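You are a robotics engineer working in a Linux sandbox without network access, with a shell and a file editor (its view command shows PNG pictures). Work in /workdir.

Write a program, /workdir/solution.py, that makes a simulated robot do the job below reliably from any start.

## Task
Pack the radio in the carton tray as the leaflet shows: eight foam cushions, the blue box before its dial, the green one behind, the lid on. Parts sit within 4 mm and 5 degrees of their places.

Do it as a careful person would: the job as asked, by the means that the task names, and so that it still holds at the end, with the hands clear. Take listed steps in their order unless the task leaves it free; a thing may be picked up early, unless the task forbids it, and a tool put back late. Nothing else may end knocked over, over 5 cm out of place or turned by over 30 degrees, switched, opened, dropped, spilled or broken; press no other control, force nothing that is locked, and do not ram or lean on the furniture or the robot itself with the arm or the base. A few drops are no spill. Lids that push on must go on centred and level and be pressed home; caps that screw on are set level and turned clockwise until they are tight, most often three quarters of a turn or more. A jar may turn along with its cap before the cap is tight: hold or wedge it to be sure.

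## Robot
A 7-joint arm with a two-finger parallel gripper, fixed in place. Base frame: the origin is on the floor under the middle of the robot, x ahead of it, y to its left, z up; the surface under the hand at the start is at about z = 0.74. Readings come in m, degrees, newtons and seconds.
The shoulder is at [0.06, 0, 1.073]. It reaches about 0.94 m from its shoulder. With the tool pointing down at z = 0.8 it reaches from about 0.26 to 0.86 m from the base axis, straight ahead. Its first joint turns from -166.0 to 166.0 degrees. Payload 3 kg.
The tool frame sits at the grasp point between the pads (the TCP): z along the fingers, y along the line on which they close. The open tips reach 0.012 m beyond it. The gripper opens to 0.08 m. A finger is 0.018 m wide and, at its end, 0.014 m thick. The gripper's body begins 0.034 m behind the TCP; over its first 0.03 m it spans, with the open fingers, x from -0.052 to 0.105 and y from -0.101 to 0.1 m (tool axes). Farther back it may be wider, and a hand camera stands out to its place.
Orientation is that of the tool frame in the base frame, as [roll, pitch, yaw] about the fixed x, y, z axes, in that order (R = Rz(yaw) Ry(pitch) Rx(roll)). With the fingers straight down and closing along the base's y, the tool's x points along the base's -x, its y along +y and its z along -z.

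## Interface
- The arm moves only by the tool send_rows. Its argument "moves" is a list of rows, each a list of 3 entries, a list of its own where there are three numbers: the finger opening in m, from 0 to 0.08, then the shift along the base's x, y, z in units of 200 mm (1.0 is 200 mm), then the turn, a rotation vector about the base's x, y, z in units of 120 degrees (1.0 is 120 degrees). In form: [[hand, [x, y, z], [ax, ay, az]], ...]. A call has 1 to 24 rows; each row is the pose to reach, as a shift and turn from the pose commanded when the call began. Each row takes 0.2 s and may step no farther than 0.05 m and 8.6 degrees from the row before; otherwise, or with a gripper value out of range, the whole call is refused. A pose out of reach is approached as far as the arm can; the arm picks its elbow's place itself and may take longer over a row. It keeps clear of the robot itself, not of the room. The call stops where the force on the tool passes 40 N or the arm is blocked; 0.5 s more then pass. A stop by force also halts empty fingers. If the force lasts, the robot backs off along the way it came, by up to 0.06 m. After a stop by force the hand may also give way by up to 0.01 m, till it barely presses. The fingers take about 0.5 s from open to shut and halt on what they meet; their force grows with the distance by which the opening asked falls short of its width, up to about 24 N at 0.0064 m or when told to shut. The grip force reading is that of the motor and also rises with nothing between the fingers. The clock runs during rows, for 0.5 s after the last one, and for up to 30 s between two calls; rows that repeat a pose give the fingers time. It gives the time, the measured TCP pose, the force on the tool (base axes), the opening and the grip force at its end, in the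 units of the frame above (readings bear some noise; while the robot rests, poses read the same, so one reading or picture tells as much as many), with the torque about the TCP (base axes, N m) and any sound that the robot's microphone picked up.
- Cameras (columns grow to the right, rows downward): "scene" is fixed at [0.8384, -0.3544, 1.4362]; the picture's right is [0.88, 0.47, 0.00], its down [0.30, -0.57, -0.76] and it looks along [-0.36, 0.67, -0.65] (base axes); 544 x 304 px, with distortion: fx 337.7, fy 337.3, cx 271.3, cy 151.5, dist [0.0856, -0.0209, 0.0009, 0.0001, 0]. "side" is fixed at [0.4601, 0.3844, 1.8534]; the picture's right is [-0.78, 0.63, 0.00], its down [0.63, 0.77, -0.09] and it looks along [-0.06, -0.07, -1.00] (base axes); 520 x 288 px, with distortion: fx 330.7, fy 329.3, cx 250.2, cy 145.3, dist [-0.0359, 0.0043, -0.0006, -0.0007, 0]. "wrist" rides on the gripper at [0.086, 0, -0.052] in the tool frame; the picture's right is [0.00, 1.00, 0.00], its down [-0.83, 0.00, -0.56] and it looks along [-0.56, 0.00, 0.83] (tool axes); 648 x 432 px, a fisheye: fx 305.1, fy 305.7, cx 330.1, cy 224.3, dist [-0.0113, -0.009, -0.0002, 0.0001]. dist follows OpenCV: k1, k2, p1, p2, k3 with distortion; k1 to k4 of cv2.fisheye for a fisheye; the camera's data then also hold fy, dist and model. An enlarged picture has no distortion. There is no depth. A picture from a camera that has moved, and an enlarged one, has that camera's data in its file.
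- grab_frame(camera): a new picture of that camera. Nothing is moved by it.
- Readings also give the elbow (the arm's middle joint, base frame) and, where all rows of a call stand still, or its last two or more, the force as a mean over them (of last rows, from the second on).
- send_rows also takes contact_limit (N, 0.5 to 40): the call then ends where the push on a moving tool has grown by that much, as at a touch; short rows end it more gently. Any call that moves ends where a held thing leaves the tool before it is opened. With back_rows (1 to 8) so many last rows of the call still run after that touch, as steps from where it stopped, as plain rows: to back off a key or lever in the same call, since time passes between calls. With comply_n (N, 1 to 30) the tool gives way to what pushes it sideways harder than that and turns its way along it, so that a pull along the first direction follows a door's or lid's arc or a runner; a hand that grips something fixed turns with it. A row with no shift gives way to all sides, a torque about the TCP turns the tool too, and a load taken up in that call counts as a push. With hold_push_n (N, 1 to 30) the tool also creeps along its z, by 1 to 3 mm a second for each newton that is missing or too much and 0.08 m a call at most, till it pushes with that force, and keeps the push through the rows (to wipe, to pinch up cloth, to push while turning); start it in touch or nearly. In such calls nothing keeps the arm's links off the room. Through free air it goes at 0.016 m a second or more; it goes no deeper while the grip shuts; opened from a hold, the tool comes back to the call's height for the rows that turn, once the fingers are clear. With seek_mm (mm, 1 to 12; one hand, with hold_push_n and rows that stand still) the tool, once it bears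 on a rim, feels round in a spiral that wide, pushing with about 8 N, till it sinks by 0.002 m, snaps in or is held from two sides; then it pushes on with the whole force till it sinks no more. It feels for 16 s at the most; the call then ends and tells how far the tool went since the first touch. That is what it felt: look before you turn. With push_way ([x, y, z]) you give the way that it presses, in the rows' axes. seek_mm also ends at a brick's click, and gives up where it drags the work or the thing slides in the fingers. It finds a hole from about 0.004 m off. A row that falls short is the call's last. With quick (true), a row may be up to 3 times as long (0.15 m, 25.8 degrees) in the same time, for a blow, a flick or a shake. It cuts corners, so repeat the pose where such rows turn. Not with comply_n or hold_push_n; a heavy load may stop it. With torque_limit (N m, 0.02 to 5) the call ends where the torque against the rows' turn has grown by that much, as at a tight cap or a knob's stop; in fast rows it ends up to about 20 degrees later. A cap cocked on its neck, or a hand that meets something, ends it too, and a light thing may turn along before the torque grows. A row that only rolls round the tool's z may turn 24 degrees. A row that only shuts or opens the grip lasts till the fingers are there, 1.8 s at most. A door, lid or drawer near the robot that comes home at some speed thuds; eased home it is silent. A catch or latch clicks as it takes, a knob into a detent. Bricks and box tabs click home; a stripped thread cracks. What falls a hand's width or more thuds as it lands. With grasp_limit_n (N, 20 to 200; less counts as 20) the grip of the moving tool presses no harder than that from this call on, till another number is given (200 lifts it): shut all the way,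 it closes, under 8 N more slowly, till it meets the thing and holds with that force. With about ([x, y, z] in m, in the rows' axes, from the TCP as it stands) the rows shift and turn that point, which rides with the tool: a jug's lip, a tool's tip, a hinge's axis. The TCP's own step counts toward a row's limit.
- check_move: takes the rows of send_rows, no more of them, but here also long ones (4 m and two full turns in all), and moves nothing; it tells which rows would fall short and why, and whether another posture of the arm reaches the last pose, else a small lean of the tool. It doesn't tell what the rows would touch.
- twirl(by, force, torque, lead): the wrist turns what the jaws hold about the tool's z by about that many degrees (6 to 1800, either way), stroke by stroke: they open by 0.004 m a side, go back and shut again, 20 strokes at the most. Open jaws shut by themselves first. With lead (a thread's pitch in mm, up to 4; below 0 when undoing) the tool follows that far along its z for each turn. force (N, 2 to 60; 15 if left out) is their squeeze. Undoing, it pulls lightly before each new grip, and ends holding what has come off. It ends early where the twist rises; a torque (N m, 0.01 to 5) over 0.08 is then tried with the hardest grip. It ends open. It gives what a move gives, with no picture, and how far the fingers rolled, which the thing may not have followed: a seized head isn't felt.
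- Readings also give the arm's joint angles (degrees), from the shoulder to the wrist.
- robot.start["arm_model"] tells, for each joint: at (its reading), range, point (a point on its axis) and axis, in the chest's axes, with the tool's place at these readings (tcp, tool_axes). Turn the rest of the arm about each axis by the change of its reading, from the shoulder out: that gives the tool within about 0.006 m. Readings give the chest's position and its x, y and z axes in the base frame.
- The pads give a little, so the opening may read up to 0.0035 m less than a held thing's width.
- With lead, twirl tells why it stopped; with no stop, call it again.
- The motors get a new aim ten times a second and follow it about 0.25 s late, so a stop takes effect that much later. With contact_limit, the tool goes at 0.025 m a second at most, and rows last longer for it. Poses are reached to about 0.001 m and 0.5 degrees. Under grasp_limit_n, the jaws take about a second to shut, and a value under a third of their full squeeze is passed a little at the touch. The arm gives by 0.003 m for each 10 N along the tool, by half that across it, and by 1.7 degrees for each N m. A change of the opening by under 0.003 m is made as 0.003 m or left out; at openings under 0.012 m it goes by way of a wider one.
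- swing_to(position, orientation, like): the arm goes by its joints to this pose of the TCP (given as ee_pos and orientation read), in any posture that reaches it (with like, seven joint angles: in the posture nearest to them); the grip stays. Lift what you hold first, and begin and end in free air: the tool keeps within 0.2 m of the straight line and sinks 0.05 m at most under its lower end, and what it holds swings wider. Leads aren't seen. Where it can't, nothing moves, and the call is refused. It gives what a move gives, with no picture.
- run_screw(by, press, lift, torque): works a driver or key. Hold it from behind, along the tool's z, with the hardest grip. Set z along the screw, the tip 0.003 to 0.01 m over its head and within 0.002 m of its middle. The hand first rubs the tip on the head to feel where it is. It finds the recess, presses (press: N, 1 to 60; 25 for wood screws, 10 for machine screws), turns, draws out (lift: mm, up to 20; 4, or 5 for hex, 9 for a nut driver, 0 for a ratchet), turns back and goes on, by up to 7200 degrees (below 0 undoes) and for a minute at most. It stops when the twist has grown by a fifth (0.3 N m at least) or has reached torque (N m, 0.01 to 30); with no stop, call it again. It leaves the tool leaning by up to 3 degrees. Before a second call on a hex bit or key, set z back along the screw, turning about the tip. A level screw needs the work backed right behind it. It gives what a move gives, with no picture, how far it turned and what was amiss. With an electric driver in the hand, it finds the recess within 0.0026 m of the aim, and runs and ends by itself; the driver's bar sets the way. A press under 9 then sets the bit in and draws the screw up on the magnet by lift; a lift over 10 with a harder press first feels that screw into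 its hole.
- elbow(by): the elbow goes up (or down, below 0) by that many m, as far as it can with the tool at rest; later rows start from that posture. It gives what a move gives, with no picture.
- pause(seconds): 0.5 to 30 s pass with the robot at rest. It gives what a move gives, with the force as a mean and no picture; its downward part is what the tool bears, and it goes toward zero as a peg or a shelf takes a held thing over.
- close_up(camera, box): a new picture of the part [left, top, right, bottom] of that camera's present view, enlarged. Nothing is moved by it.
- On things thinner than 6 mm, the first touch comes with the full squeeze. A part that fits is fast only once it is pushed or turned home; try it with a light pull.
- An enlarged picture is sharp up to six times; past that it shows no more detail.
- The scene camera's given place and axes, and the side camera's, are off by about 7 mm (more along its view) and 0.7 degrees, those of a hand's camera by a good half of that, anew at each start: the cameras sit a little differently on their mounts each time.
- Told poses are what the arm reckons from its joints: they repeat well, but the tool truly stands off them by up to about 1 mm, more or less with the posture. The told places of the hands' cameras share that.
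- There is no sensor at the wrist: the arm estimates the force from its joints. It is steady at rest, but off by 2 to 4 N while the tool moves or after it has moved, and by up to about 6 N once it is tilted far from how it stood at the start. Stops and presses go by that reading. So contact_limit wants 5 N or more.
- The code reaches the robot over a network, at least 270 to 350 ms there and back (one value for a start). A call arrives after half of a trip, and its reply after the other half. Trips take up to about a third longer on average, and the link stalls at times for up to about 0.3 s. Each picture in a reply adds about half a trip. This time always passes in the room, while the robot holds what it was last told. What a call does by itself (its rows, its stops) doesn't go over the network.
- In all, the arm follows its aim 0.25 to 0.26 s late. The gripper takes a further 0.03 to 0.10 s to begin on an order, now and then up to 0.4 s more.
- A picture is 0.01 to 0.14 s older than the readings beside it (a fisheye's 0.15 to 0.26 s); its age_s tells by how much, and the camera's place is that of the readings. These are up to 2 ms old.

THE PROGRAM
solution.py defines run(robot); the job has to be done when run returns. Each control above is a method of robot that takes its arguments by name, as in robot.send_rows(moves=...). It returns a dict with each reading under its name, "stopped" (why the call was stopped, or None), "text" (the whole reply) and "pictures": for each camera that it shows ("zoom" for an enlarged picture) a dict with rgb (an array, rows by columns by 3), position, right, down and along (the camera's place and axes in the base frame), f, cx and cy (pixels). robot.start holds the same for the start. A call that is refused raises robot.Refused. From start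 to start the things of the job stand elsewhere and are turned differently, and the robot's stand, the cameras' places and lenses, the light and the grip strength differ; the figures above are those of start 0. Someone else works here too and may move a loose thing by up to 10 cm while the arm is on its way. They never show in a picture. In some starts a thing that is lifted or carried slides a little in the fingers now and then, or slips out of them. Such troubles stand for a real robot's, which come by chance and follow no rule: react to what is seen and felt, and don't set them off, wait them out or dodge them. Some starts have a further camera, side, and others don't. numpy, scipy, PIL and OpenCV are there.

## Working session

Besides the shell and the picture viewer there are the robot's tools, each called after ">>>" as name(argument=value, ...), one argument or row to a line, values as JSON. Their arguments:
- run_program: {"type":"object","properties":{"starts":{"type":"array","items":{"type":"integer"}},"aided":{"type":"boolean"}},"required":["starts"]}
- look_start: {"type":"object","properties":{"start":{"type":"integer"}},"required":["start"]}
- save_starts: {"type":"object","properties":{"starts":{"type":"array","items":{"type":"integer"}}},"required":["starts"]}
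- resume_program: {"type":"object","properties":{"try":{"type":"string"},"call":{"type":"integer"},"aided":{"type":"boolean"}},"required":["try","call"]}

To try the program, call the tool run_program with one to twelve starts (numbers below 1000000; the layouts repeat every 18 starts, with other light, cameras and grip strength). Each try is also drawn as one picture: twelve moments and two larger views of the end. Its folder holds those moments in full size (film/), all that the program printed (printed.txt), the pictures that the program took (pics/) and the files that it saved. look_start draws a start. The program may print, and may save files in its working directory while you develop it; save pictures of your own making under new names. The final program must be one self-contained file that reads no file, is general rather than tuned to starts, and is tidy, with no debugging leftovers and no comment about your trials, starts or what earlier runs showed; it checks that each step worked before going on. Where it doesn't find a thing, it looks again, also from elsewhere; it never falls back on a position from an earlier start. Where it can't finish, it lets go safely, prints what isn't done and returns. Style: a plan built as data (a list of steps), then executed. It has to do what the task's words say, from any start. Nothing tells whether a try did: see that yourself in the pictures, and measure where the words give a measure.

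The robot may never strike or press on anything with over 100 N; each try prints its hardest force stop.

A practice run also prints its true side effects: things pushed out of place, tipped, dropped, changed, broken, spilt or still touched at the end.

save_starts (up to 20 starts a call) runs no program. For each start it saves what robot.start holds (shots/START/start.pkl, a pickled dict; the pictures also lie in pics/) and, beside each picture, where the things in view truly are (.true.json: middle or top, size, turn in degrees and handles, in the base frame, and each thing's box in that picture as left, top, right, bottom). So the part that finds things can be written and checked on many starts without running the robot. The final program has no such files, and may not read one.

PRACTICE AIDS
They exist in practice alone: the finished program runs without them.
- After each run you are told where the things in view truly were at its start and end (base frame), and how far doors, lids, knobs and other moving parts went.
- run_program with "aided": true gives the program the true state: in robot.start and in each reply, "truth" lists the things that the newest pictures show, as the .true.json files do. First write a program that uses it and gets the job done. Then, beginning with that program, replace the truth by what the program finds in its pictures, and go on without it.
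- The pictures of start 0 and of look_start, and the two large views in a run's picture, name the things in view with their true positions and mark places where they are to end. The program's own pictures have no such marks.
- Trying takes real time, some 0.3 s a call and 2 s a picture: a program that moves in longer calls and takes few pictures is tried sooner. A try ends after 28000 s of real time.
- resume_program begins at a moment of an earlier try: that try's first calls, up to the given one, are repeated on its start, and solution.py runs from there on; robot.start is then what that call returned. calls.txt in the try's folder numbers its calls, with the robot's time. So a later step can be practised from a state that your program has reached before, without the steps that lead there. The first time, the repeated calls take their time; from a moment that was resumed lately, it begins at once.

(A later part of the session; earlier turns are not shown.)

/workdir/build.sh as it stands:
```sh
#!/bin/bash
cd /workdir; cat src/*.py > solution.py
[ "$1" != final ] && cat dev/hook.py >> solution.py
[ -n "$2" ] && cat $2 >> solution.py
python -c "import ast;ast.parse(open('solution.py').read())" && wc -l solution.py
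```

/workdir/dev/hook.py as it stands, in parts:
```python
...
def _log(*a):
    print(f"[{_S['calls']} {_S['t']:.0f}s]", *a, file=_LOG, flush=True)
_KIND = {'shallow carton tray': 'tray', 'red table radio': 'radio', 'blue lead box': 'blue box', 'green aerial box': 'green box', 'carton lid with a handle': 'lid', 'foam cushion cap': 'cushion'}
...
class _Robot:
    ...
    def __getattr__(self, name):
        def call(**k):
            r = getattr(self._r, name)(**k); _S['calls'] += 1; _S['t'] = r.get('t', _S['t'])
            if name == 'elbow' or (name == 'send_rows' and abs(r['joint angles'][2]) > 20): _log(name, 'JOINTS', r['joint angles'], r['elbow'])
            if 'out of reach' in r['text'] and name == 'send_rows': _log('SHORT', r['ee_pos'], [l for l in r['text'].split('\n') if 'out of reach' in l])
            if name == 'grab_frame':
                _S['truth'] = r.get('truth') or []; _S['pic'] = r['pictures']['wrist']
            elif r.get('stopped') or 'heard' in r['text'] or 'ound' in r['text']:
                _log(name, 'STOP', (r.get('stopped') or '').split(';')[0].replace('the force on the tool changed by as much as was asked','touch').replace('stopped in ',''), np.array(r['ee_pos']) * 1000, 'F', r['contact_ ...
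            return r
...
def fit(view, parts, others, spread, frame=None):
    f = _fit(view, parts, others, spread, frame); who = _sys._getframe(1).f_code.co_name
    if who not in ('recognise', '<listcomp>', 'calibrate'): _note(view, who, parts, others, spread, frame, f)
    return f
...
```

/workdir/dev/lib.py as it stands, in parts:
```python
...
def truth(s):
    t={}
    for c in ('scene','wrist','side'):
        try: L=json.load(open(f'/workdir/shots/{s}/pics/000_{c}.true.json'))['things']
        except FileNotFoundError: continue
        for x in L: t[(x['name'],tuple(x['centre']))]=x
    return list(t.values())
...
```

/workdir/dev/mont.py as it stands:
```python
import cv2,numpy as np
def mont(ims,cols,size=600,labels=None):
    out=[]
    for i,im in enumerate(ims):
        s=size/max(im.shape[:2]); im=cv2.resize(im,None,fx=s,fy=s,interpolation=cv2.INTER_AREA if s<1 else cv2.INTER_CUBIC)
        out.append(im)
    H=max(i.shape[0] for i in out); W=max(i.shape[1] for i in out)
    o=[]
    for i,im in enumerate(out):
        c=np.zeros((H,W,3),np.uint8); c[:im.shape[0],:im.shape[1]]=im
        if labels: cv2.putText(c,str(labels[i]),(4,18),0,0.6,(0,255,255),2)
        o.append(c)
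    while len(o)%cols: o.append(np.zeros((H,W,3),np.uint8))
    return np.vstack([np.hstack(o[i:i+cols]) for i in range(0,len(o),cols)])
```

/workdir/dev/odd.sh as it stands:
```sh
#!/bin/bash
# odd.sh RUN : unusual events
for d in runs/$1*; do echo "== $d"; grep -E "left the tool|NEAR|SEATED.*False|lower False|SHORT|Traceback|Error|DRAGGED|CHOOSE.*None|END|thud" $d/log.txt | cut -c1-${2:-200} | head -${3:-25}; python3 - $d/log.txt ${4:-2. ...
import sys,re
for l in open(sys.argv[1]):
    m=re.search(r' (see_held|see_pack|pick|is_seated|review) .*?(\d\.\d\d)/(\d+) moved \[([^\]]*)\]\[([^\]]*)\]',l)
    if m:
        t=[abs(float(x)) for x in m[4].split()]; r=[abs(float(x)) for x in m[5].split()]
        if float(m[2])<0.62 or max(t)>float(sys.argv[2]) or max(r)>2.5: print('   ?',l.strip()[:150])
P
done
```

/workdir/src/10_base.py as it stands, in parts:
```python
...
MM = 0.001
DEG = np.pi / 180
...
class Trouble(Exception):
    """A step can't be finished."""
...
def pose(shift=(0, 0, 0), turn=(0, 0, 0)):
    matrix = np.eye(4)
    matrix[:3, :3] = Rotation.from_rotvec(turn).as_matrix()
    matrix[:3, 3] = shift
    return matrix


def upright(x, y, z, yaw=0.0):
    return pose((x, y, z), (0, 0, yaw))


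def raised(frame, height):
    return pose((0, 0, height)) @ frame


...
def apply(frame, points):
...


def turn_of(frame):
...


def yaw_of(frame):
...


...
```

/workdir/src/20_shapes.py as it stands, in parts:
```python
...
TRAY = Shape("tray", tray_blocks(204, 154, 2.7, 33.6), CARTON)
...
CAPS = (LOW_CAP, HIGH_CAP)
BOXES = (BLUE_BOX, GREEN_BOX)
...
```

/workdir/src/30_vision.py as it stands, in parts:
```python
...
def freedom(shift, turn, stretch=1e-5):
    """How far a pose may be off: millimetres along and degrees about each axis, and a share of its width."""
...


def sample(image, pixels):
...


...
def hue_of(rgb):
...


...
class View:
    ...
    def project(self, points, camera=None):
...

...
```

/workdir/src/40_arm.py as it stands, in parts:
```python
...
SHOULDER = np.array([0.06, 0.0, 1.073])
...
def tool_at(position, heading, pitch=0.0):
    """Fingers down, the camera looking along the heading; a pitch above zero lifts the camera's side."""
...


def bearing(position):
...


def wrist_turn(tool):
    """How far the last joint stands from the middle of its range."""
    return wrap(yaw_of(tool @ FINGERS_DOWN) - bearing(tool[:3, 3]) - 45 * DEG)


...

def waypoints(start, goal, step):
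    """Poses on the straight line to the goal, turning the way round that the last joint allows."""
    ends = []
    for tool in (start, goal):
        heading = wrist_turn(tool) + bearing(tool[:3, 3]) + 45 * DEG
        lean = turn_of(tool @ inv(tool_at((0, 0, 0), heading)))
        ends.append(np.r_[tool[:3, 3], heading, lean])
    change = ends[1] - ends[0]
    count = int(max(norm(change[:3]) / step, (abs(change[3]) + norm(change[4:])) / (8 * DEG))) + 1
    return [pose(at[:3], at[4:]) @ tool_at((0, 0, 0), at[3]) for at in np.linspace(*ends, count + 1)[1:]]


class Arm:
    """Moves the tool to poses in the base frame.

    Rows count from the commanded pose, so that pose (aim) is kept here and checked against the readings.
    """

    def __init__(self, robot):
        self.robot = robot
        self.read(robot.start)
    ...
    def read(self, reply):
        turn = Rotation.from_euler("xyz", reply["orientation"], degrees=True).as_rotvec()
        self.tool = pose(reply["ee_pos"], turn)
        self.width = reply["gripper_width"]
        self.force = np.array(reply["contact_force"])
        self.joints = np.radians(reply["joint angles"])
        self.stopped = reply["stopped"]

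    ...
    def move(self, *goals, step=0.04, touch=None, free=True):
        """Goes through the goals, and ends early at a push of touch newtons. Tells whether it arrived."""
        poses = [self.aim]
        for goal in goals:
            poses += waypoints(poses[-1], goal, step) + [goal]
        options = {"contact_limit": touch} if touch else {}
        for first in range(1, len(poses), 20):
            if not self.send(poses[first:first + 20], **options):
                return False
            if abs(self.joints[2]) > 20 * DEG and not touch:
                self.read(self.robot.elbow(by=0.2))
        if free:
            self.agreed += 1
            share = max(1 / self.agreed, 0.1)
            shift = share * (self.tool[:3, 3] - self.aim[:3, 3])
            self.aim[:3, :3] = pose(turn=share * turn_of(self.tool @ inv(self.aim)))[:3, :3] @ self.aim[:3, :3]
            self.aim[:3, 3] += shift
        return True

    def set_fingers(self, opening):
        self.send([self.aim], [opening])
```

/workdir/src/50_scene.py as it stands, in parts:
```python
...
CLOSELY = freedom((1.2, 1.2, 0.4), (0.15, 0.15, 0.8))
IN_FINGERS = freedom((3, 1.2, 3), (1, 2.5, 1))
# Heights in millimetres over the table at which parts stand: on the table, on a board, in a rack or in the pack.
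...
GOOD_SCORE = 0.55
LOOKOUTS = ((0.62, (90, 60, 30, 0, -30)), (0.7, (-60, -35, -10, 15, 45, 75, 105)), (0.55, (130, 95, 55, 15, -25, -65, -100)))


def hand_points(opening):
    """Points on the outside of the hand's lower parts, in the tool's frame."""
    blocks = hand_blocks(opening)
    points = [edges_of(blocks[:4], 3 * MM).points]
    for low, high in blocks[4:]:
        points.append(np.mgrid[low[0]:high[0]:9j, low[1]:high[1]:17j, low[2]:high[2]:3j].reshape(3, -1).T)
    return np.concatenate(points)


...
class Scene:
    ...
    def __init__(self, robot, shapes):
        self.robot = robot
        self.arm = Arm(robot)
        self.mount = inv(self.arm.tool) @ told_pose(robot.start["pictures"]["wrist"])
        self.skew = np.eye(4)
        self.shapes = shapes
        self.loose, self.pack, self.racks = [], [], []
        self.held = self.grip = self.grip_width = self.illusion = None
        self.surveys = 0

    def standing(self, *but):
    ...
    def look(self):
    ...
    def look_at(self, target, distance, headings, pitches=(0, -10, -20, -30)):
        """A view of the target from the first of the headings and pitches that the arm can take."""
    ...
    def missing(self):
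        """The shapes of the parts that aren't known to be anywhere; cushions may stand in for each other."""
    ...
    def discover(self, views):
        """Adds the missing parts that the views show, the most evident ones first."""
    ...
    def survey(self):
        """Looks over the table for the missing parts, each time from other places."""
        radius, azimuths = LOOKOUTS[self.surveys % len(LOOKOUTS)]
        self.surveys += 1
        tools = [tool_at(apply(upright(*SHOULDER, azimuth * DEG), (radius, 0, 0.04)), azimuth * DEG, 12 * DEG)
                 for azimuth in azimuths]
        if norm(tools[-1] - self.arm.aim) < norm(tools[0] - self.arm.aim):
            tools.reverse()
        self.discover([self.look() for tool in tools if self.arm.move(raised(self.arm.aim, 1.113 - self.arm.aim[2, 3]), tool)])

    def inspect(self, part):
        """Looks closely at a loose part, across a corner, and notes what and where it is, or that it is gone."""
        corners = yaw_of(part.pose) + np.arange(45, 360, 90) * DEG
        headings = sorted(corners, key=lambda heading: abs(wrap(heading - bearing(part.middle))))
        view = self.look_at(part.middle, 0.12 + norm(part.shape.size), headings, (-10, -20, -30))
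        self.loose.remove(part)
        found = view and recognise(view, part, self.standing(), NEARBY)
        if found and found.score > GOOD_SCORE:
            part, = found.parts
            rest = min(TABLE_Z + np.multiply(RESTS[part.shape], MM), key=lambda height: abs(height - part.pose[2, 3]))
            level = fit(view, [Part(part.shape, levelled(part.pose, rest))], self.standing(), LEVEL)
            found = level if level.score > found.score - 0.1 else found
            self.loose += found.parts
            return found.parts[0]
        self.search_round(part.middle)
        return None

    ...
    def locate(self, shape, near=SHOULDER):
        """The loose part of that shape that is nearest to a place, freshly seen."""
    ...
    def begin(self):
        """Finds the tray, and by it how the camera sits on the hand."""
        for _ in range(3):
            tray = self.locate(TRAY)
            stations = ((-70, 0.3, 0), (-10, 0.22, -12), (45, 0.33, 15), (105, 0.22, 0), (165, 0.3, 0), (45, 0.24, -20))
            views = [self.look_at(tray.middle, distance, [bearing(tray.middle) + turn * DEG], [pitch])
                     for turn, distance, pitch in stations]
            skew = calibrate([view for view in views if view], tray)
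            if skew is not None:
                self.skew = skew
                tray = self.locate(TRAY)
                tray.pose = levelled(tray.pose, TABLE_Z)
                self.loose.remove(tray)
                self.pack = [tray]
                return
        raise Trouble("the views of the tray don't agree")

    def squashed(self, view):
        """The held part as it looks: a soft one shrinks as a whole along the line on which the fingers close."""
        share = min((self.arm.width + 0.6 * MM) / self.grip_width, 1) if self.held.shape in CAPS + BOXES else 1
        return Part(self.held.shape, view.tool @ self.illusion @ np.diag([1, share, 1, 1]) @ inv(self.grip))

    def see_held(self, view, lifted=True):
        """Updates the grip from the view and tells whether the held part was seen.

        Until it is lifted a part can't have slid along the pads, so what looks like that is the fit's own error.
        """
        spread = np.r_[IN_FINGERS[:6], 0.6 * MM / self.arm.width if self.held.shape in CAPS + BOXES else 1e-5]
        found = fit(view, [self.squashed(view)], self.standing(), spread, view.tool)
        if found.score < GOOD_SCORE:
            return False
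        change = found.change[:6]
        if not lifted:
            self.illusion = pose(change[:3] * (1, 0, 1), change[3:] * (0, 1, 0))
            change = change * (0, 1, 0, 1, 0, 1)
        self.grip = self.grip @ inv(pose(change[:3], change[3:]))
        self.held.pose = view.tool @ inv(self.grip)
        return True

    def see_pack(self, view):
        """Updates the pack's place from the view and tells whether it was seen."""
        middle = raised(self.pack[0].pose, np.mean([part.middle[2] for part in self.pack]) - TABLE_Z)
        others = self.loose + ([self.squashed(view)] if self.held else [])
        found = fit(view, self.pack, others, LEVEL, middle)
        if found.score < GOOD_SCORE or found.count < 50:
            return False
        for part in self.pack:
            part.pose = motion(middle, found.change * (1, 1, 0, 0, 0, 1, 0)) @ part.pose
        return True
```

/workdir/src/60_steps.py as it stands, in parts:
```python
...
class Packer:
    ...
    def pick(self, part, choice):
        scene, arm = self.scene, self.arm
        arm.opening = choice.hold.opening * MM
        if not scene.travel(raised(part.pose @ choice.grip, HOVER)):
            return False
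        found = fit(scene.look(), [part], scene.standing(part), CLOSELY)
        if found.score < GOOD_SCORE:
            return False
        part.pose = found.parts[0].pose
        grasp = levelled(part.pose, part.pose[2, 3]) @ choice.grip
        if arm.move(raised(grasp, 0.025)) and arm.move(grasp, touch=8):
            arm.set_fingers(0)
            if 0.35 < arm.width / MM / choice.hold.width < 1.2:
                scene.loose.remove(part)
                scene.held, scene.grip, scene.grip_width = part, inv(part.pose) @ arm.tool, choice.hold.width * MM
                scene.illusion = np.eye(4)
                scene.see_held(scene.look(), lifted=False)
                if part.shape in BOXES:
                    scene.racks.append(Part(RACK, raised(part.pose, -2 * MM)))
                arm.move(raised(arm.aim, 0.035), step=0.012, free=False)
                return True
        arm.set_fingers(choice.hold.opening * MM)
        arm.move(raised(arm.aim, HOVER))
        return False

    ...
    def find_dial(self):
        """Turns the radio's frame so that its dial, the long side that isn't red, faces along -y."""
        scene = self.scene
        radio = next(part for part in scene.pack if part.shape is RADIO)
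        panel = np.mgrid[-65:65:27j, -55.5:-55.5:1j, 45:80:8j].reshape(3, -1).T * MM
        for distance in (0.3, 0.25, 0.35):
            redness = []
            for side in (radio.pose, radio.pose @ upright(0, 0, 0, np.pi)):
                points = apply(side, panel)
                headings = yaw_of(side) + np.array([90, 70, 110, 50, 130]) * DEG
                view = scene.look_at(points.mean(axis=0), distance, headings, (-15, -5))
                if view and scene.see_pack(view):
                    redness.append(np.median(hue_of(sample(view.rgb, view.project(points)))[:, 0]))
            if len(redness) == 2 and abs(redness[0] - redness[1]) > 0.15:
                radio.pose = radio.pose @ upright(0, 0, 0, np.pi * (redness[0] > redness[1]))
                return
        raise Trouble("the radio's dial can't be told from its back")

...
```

View /workdir/v/a.png

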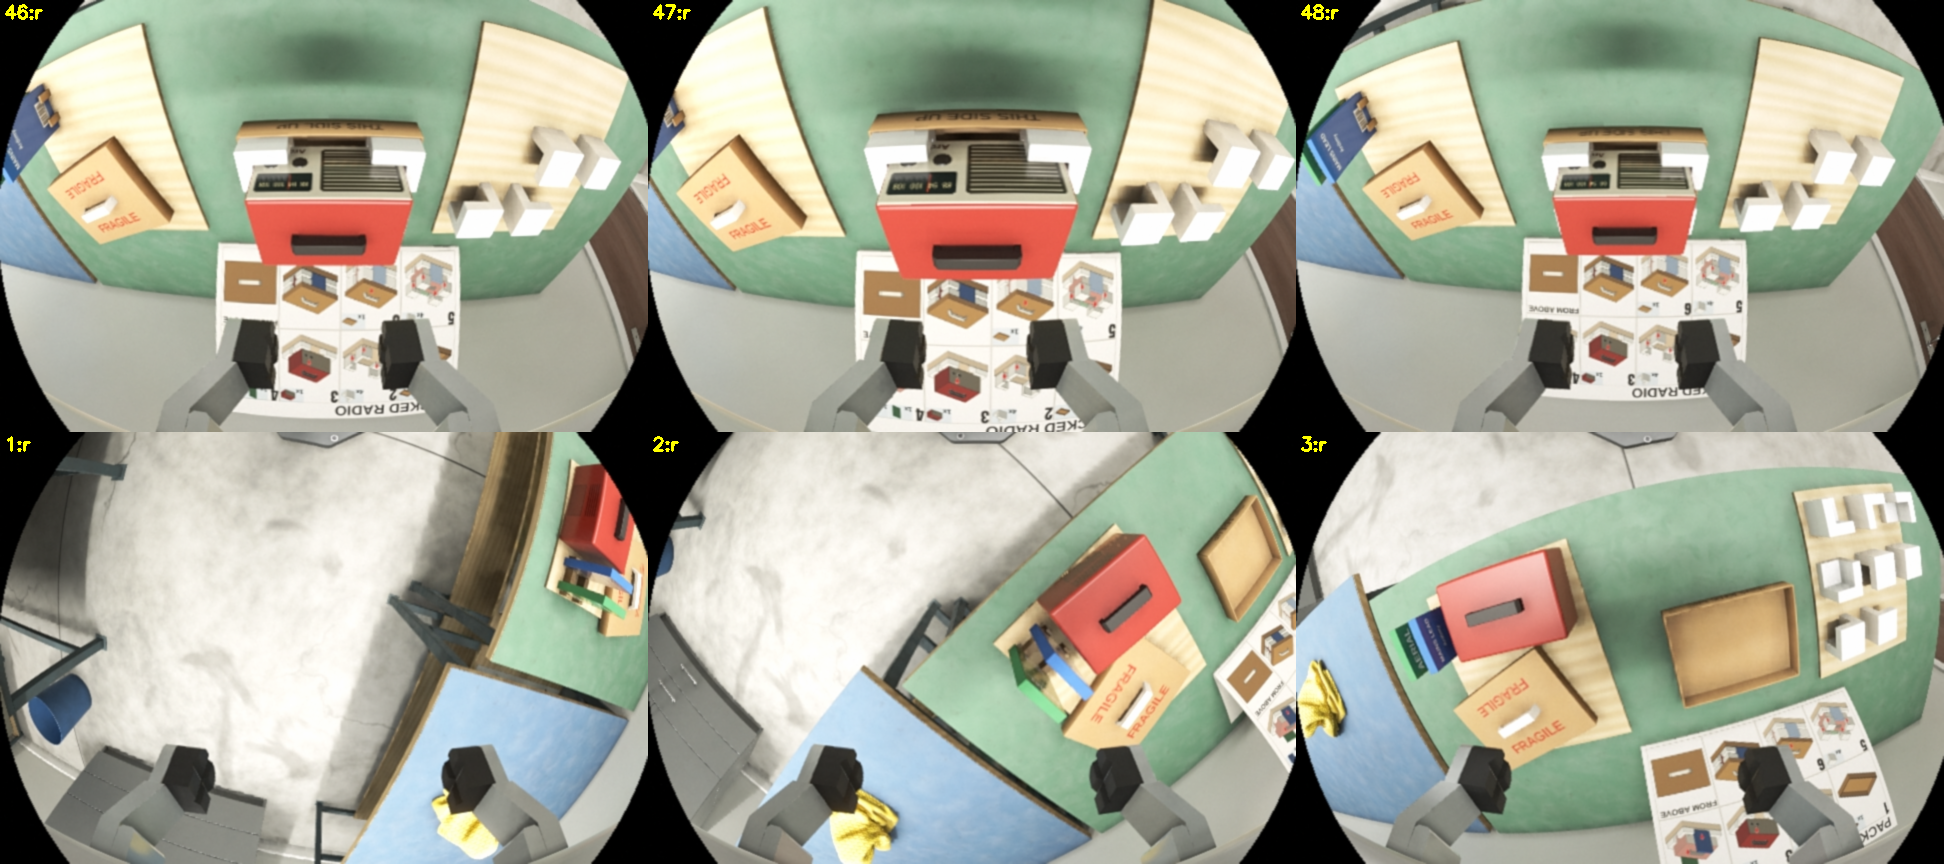

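```bash
cd /workdir; cat > dev/leaf.py <<'E'
from lib import *
for s in range(18):
    T=truth(s); l=[x for x in T if 'leaflet' in x['name']]; t=[x for x in T if 'tray' in x['name']][0]
    if not l:
        T=truth(s+18); l=[x for x in T if 'leaflet' in x['name']]
    if not l: print(s,'none',t['centre']); continue
    l=l[0]; c=apply(inv(upright(*l['centre'][:2],0,l['yaw']*DEG)),t['centre'])
    print(s,l['centre'],l['yaw'],l['size'],l['tilt'],l.get('foot_top_z'),'tray in leaflet frame',(c[:2]*1000).round(), t['centre'][:2], round(norm(np.array(t['centre'][:2])-SHOULDER[:2]),2))
print(l)
E
python dev/leaf.py
```

```text
0 [0.694, 0.586, 0.873] -46.0 [0.42, 0.193, 0.265] 0 [0.74, 1.005] tray in leaflet frame [  20. -275.] [0.51, 0.381] 0.59
1 none [0.516, 0.423, 0.757]
2 none [0.655, 0.389, 0.757]
3 none [0.475, 0.514, 0.757]
4 none [0.579, 0.498, 0.757]
5 [0.74, 0.5, 0.873] -44.0 [0.42, 0.193, 0.265] 0 [0.74, 1.005] tray in leaflet frame [   7. -253.] [0.569, 0.313] 0.6
6 none [0.46, 0.366, 0.757]
7 none [0.612, 0.395, 0.757]
8 none [0.523, 0.368, 0.757]
9 none [0.617, 0.341, 0.757]
10 none [0.6, 0.341, 0.757]
11 none [0.46, 0.465, 0.757]
12 none [0.493, 0.34, 0.757]
13 none [0.537, 0.369, 0.757]
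14 none [0.512, 0.435, 0.757]
15 none [0.718, 0.01, 0.757]
16 none [0.633, 0.4, 0.757]
17 none [0.521, 0.489, 0.757]
[]
```

View /workdir/runs/021_start5/film.png

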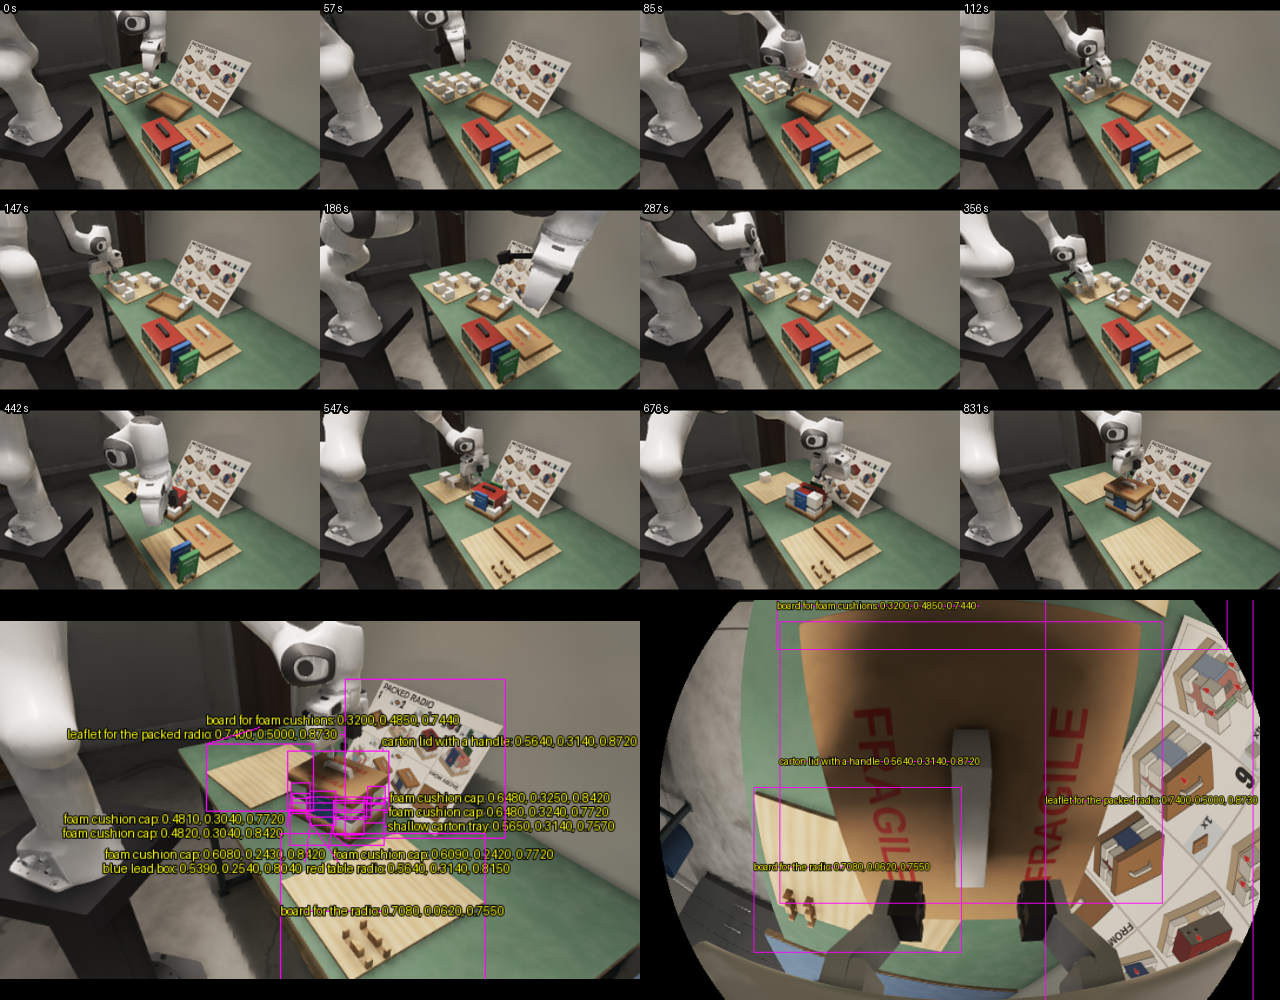

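```bash
cd /workdir; python - <<'E'
import re
def sub(path, old, new, count=1):
    s=open(path).read(); assert old in s, old; open(path,'w').write(s.replace(old,new,count))
def between(path, a, b, new):
    s=open(path).read(); i=s.index(a); j=s.index(b,i); open(path,'w').write(s[:i]+new+s[j:])
between('src/40_arm.py','def waypoints','class Arm','''def waypoints(start, goal, step):
    """Poses on an arc round the robot to the goal, turning the way round that the last joint allows."""
    ends = []
    for tool in (start, goal):
        azimuth = bearing(tool[:3, 3])
        heading = wrist_turn(tool) + azimuth + 45 * DEG
        lean = turn_of(tool @ inv(tool_at((0, 0, 0), heading)))
        ends.append(np.r_[azimuth, norm(tool[:2, 3] - SHOULDER[:2]), tool[2, 3], heading, lean])
    change = ends[1] - ends[0]
    length = norm(change[:3] * (max(ends[0][1], ends[1][1]), 1, 1))
    count = int(max(length / step, (abs(change[3]) + norm(change[4:])) / (8 * DEG))) + 1
    return [pose(around(*at[:3]), at[4:]) @ tool_at((0, 0, 0), at[3]) for at in np.linspace(*ends, count + 1)[1:]]


''')
sub('src/40_arm.py','''def wrist_turn''','''def around(azimuth, radius, height):
    return np.array([SHOULDER[0] + radius * np.cos(azimuth), SHOULDER[1] + radius * np.sin(azimuth), height])


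def wrist_turn''')
sub('src/40_arm.py','''        self.joints = np.radians(reply["joint angles"])
''','''        self.elbow = np.array(reply["elbow"])
''')
sub('src/40_arm.py','''            if abs(self.joints[2]) > 20 * DEG and not touch:
''','''            sideways = (self.elbow - SHOULDER) @ (around(bearing(self.aim[:3, 3]) + 90 * DEG, 1, 0) - around(0, 0, 0))
            if abs(sideways) > 0.12 and not touch:
''')
sub('src/40_arm.py','''    def set_fingers''','''    def swing(self, goal):
        """Goes to a pose in free air by the joints, which also sets the elbow upright. Tells whether it arrived."""
        angles = Rotation.from_matrix(goal[:3, :3]).as_euler("xyz", degrees=True).tolist()
        posture = [float(bearing(goal[:3, 3]) / DEG), 15, 0, 95, 0, 80, 0]
        try:
            self.read(self.robot.swing_to(position=goal[:3, 3].tolist(), orientation=angles, like=posture))
        except self.robot.Refused:
            return False
        self.aim, self.agreed = self.tool.copy(), 0
        return not self.stopped

    def set_fingers''')
between('src/50_scene.py','LOOKOUTS =','\n\n\ndef hand_points','''LOOKOUT_HEIGHT = 1.11
# Rounds of places to look from, as degrees round the robot and metres from it.
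LOOKOUTS = ([(80, 0.64), (65, 0.48), (45, 0.6), (25, 0.48), (10, 0.66), (-10, 0.55)],
            [(100, 0.55), (75, 0.5), (55, 0.7), (35, 0.42), (25, 0.7), (0, 0.45), (-20, 0.68), (-45, 0.55)],
            [(130, 0.55), (90, 0.7), (55, 0.45), (40, 0.72), (10, 0.55), (-5, 0.72), (-70, 0.55), (-105, 0.55)])''')
between('src/50_scene.py','        radius, azimuths = LOOKOUTS','    def inspect','''        lookouts = LOOKOUTS[self.surveys % len(LOOKOUTS)]
        self.surveys += 1
        tools = [tool_at(around(azimuth * DEG, radius, LOOKOUT_HEIGHT), azimuth * DEG, 12 * DEG)
                 for azimuth, radius in lookouts]
        if norm(tools[-1] - self.arm.aim) < norm(tools[0] - self.arm.aim):
            tools.reverse()
        self.arm.move(raised(self.arm.aim, LOOKOUT_HEIGHT - self.arm.aim[2, 3]))
        self.discover([self.look() for tool in tools if self.arm.swing(tool)])

''')
sub('src/50_scene.py','''        for _ in range(3):
            tray = self.locate(TRAY)
''','''        while self.missing() and self.surveys < len(LOOKOUTS):
            self.survey()
        for _ in range(3):
            tray = self.locate(TRAY)
''')
sub('src/50_scene.py','view.tool @ self.illusion @ np.diag','view.tool @ np.diag')
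between('src/50_scene.py','    def see_held','    def see_pack','''    def see_held(self, view):
        """Updates the grip from the view; the part counts as having slid only if that fits clearly better."""
        stretch = 0.6 * MM / self.arm.width if self.held.shape in CAPS + BOXES else 1e-5
        stayed, slid = (fit(view, [self.squashed(view)], self.standing(), np.r_[spread[:6], stretch], view.tool)
                        for spread in (STAYED, SLID))
        found = slid if slid.score > stayed.score + 0.03 else stayed
        if found.score > GOOD_SCORE:
            self.grip = self.grip @ inv(pose(found.change[:3], found.change[3:6]))
            self.held.pose = view.tool @ inv(self.grip)
        return found.score > GOOD_SCORE

''')
sub('src/50_scene.py','IN_FINGERS = freedom((3, 1.2, 3), (1, 2.5, 1))','STAYED = freedom((0.15, 1.2, 0.15), (1, 0.1, 1))\nSLID = freedom((3, 1.2, 4), (1, 3, 1))')
sub('src/50_scene.py','self.grip_width = self.illusion = None','self.grip_width = None')
sub('src/60_steps.py','''                scene.illusion = np.eye(4)
                scene.see_held(scene.look(), lifted=False)
''','')
between('src/60_steps.py','''        for distance in (0.3, 0.25, 0.35):''','''        raise Trouble("the radio's dial''','''        sides = sorted((radio.pose @ upright(0, 0, 0, turn) for turn in (0, np.pi)),
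                       key=lambda side: norm(apply(side, panel[0]) + apply(side, panel[-1]) - 2 * SHOULDER))
        for distance, side in itertools.product((0.27, 0.22, 0.33), sides):
            points = apply(side, panel)
            headings = yaw_of(side) + np.array([90, 70, 110, 50, 130]) * DEG
            view = scene.look_at(points.mean(axis=0), distance, headings, (-10, 0))
            if view and scene.see_pack(view):
                red_share = np.mean(hue_of(sample(view.rgb, view.project(points)))[:, 0] > 0.22)
                if not 0.08 < red_share < 0.3:
                    radio.pose = radio.pose @ inv(radio.pose) @ side @ upright(0, 0, 0, np.pi * (red_share > 0.08))
                    return
''')
sub('src/60_steps.py','radio.pose = radio.pose @ inv(radio.pose) @ side @ upright','radio.pose = side @ upright')
sub('dev/hook.py','''            if name == 'elbow' or (name == 'send_rows' and abs(r['joint angles'][2]) > 20): _log''','''            if name == 'elbow' or (name == 'send_rows' and abs(r['joint angles'][2]) > 70): _log''')
sub('dev/hook.py','''                _S['truth'] = r.get('truth') or [];''','''                for x in r.get('truth') or []:
                    if 'cap' in x['name']: continue
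                    was = _S.setdefault('was', {}).get(x['name']); _S['was'][x['name']] = x['centre']; sc = _S.get('scene')
                    if was and norm(np.subtract(was, x['centre'])) > 0.008 and not (sc and sc.held and sc.held.shape.name == _KIND.get(x['name'])) and 'tray' in x['name'] + str(x['foot_top_z'][0] < 0.753 and x['name'][:4] not in ('blue', 'gree') and 'tray'): _log('MOVED', x['name'], was, x['centre'], x['tilt'])
                _S['truth'] = r.get('truth') or [];''')
sub('dev/hook.py',"if who not in ('recognise', '<listcomp>', 'calibrate')","who = {'<genexpr>': 'see_held'}.get(who, who)\n    if who not in ('recognise', '<listcomp>', 'calibrate')")
E
sed -i 's/left the tool|NEAR/left the tool|MOVED|JOINTS|NEAR/' dev/odd.sh; ./build.sh
```

```text
1159 solution.py
```

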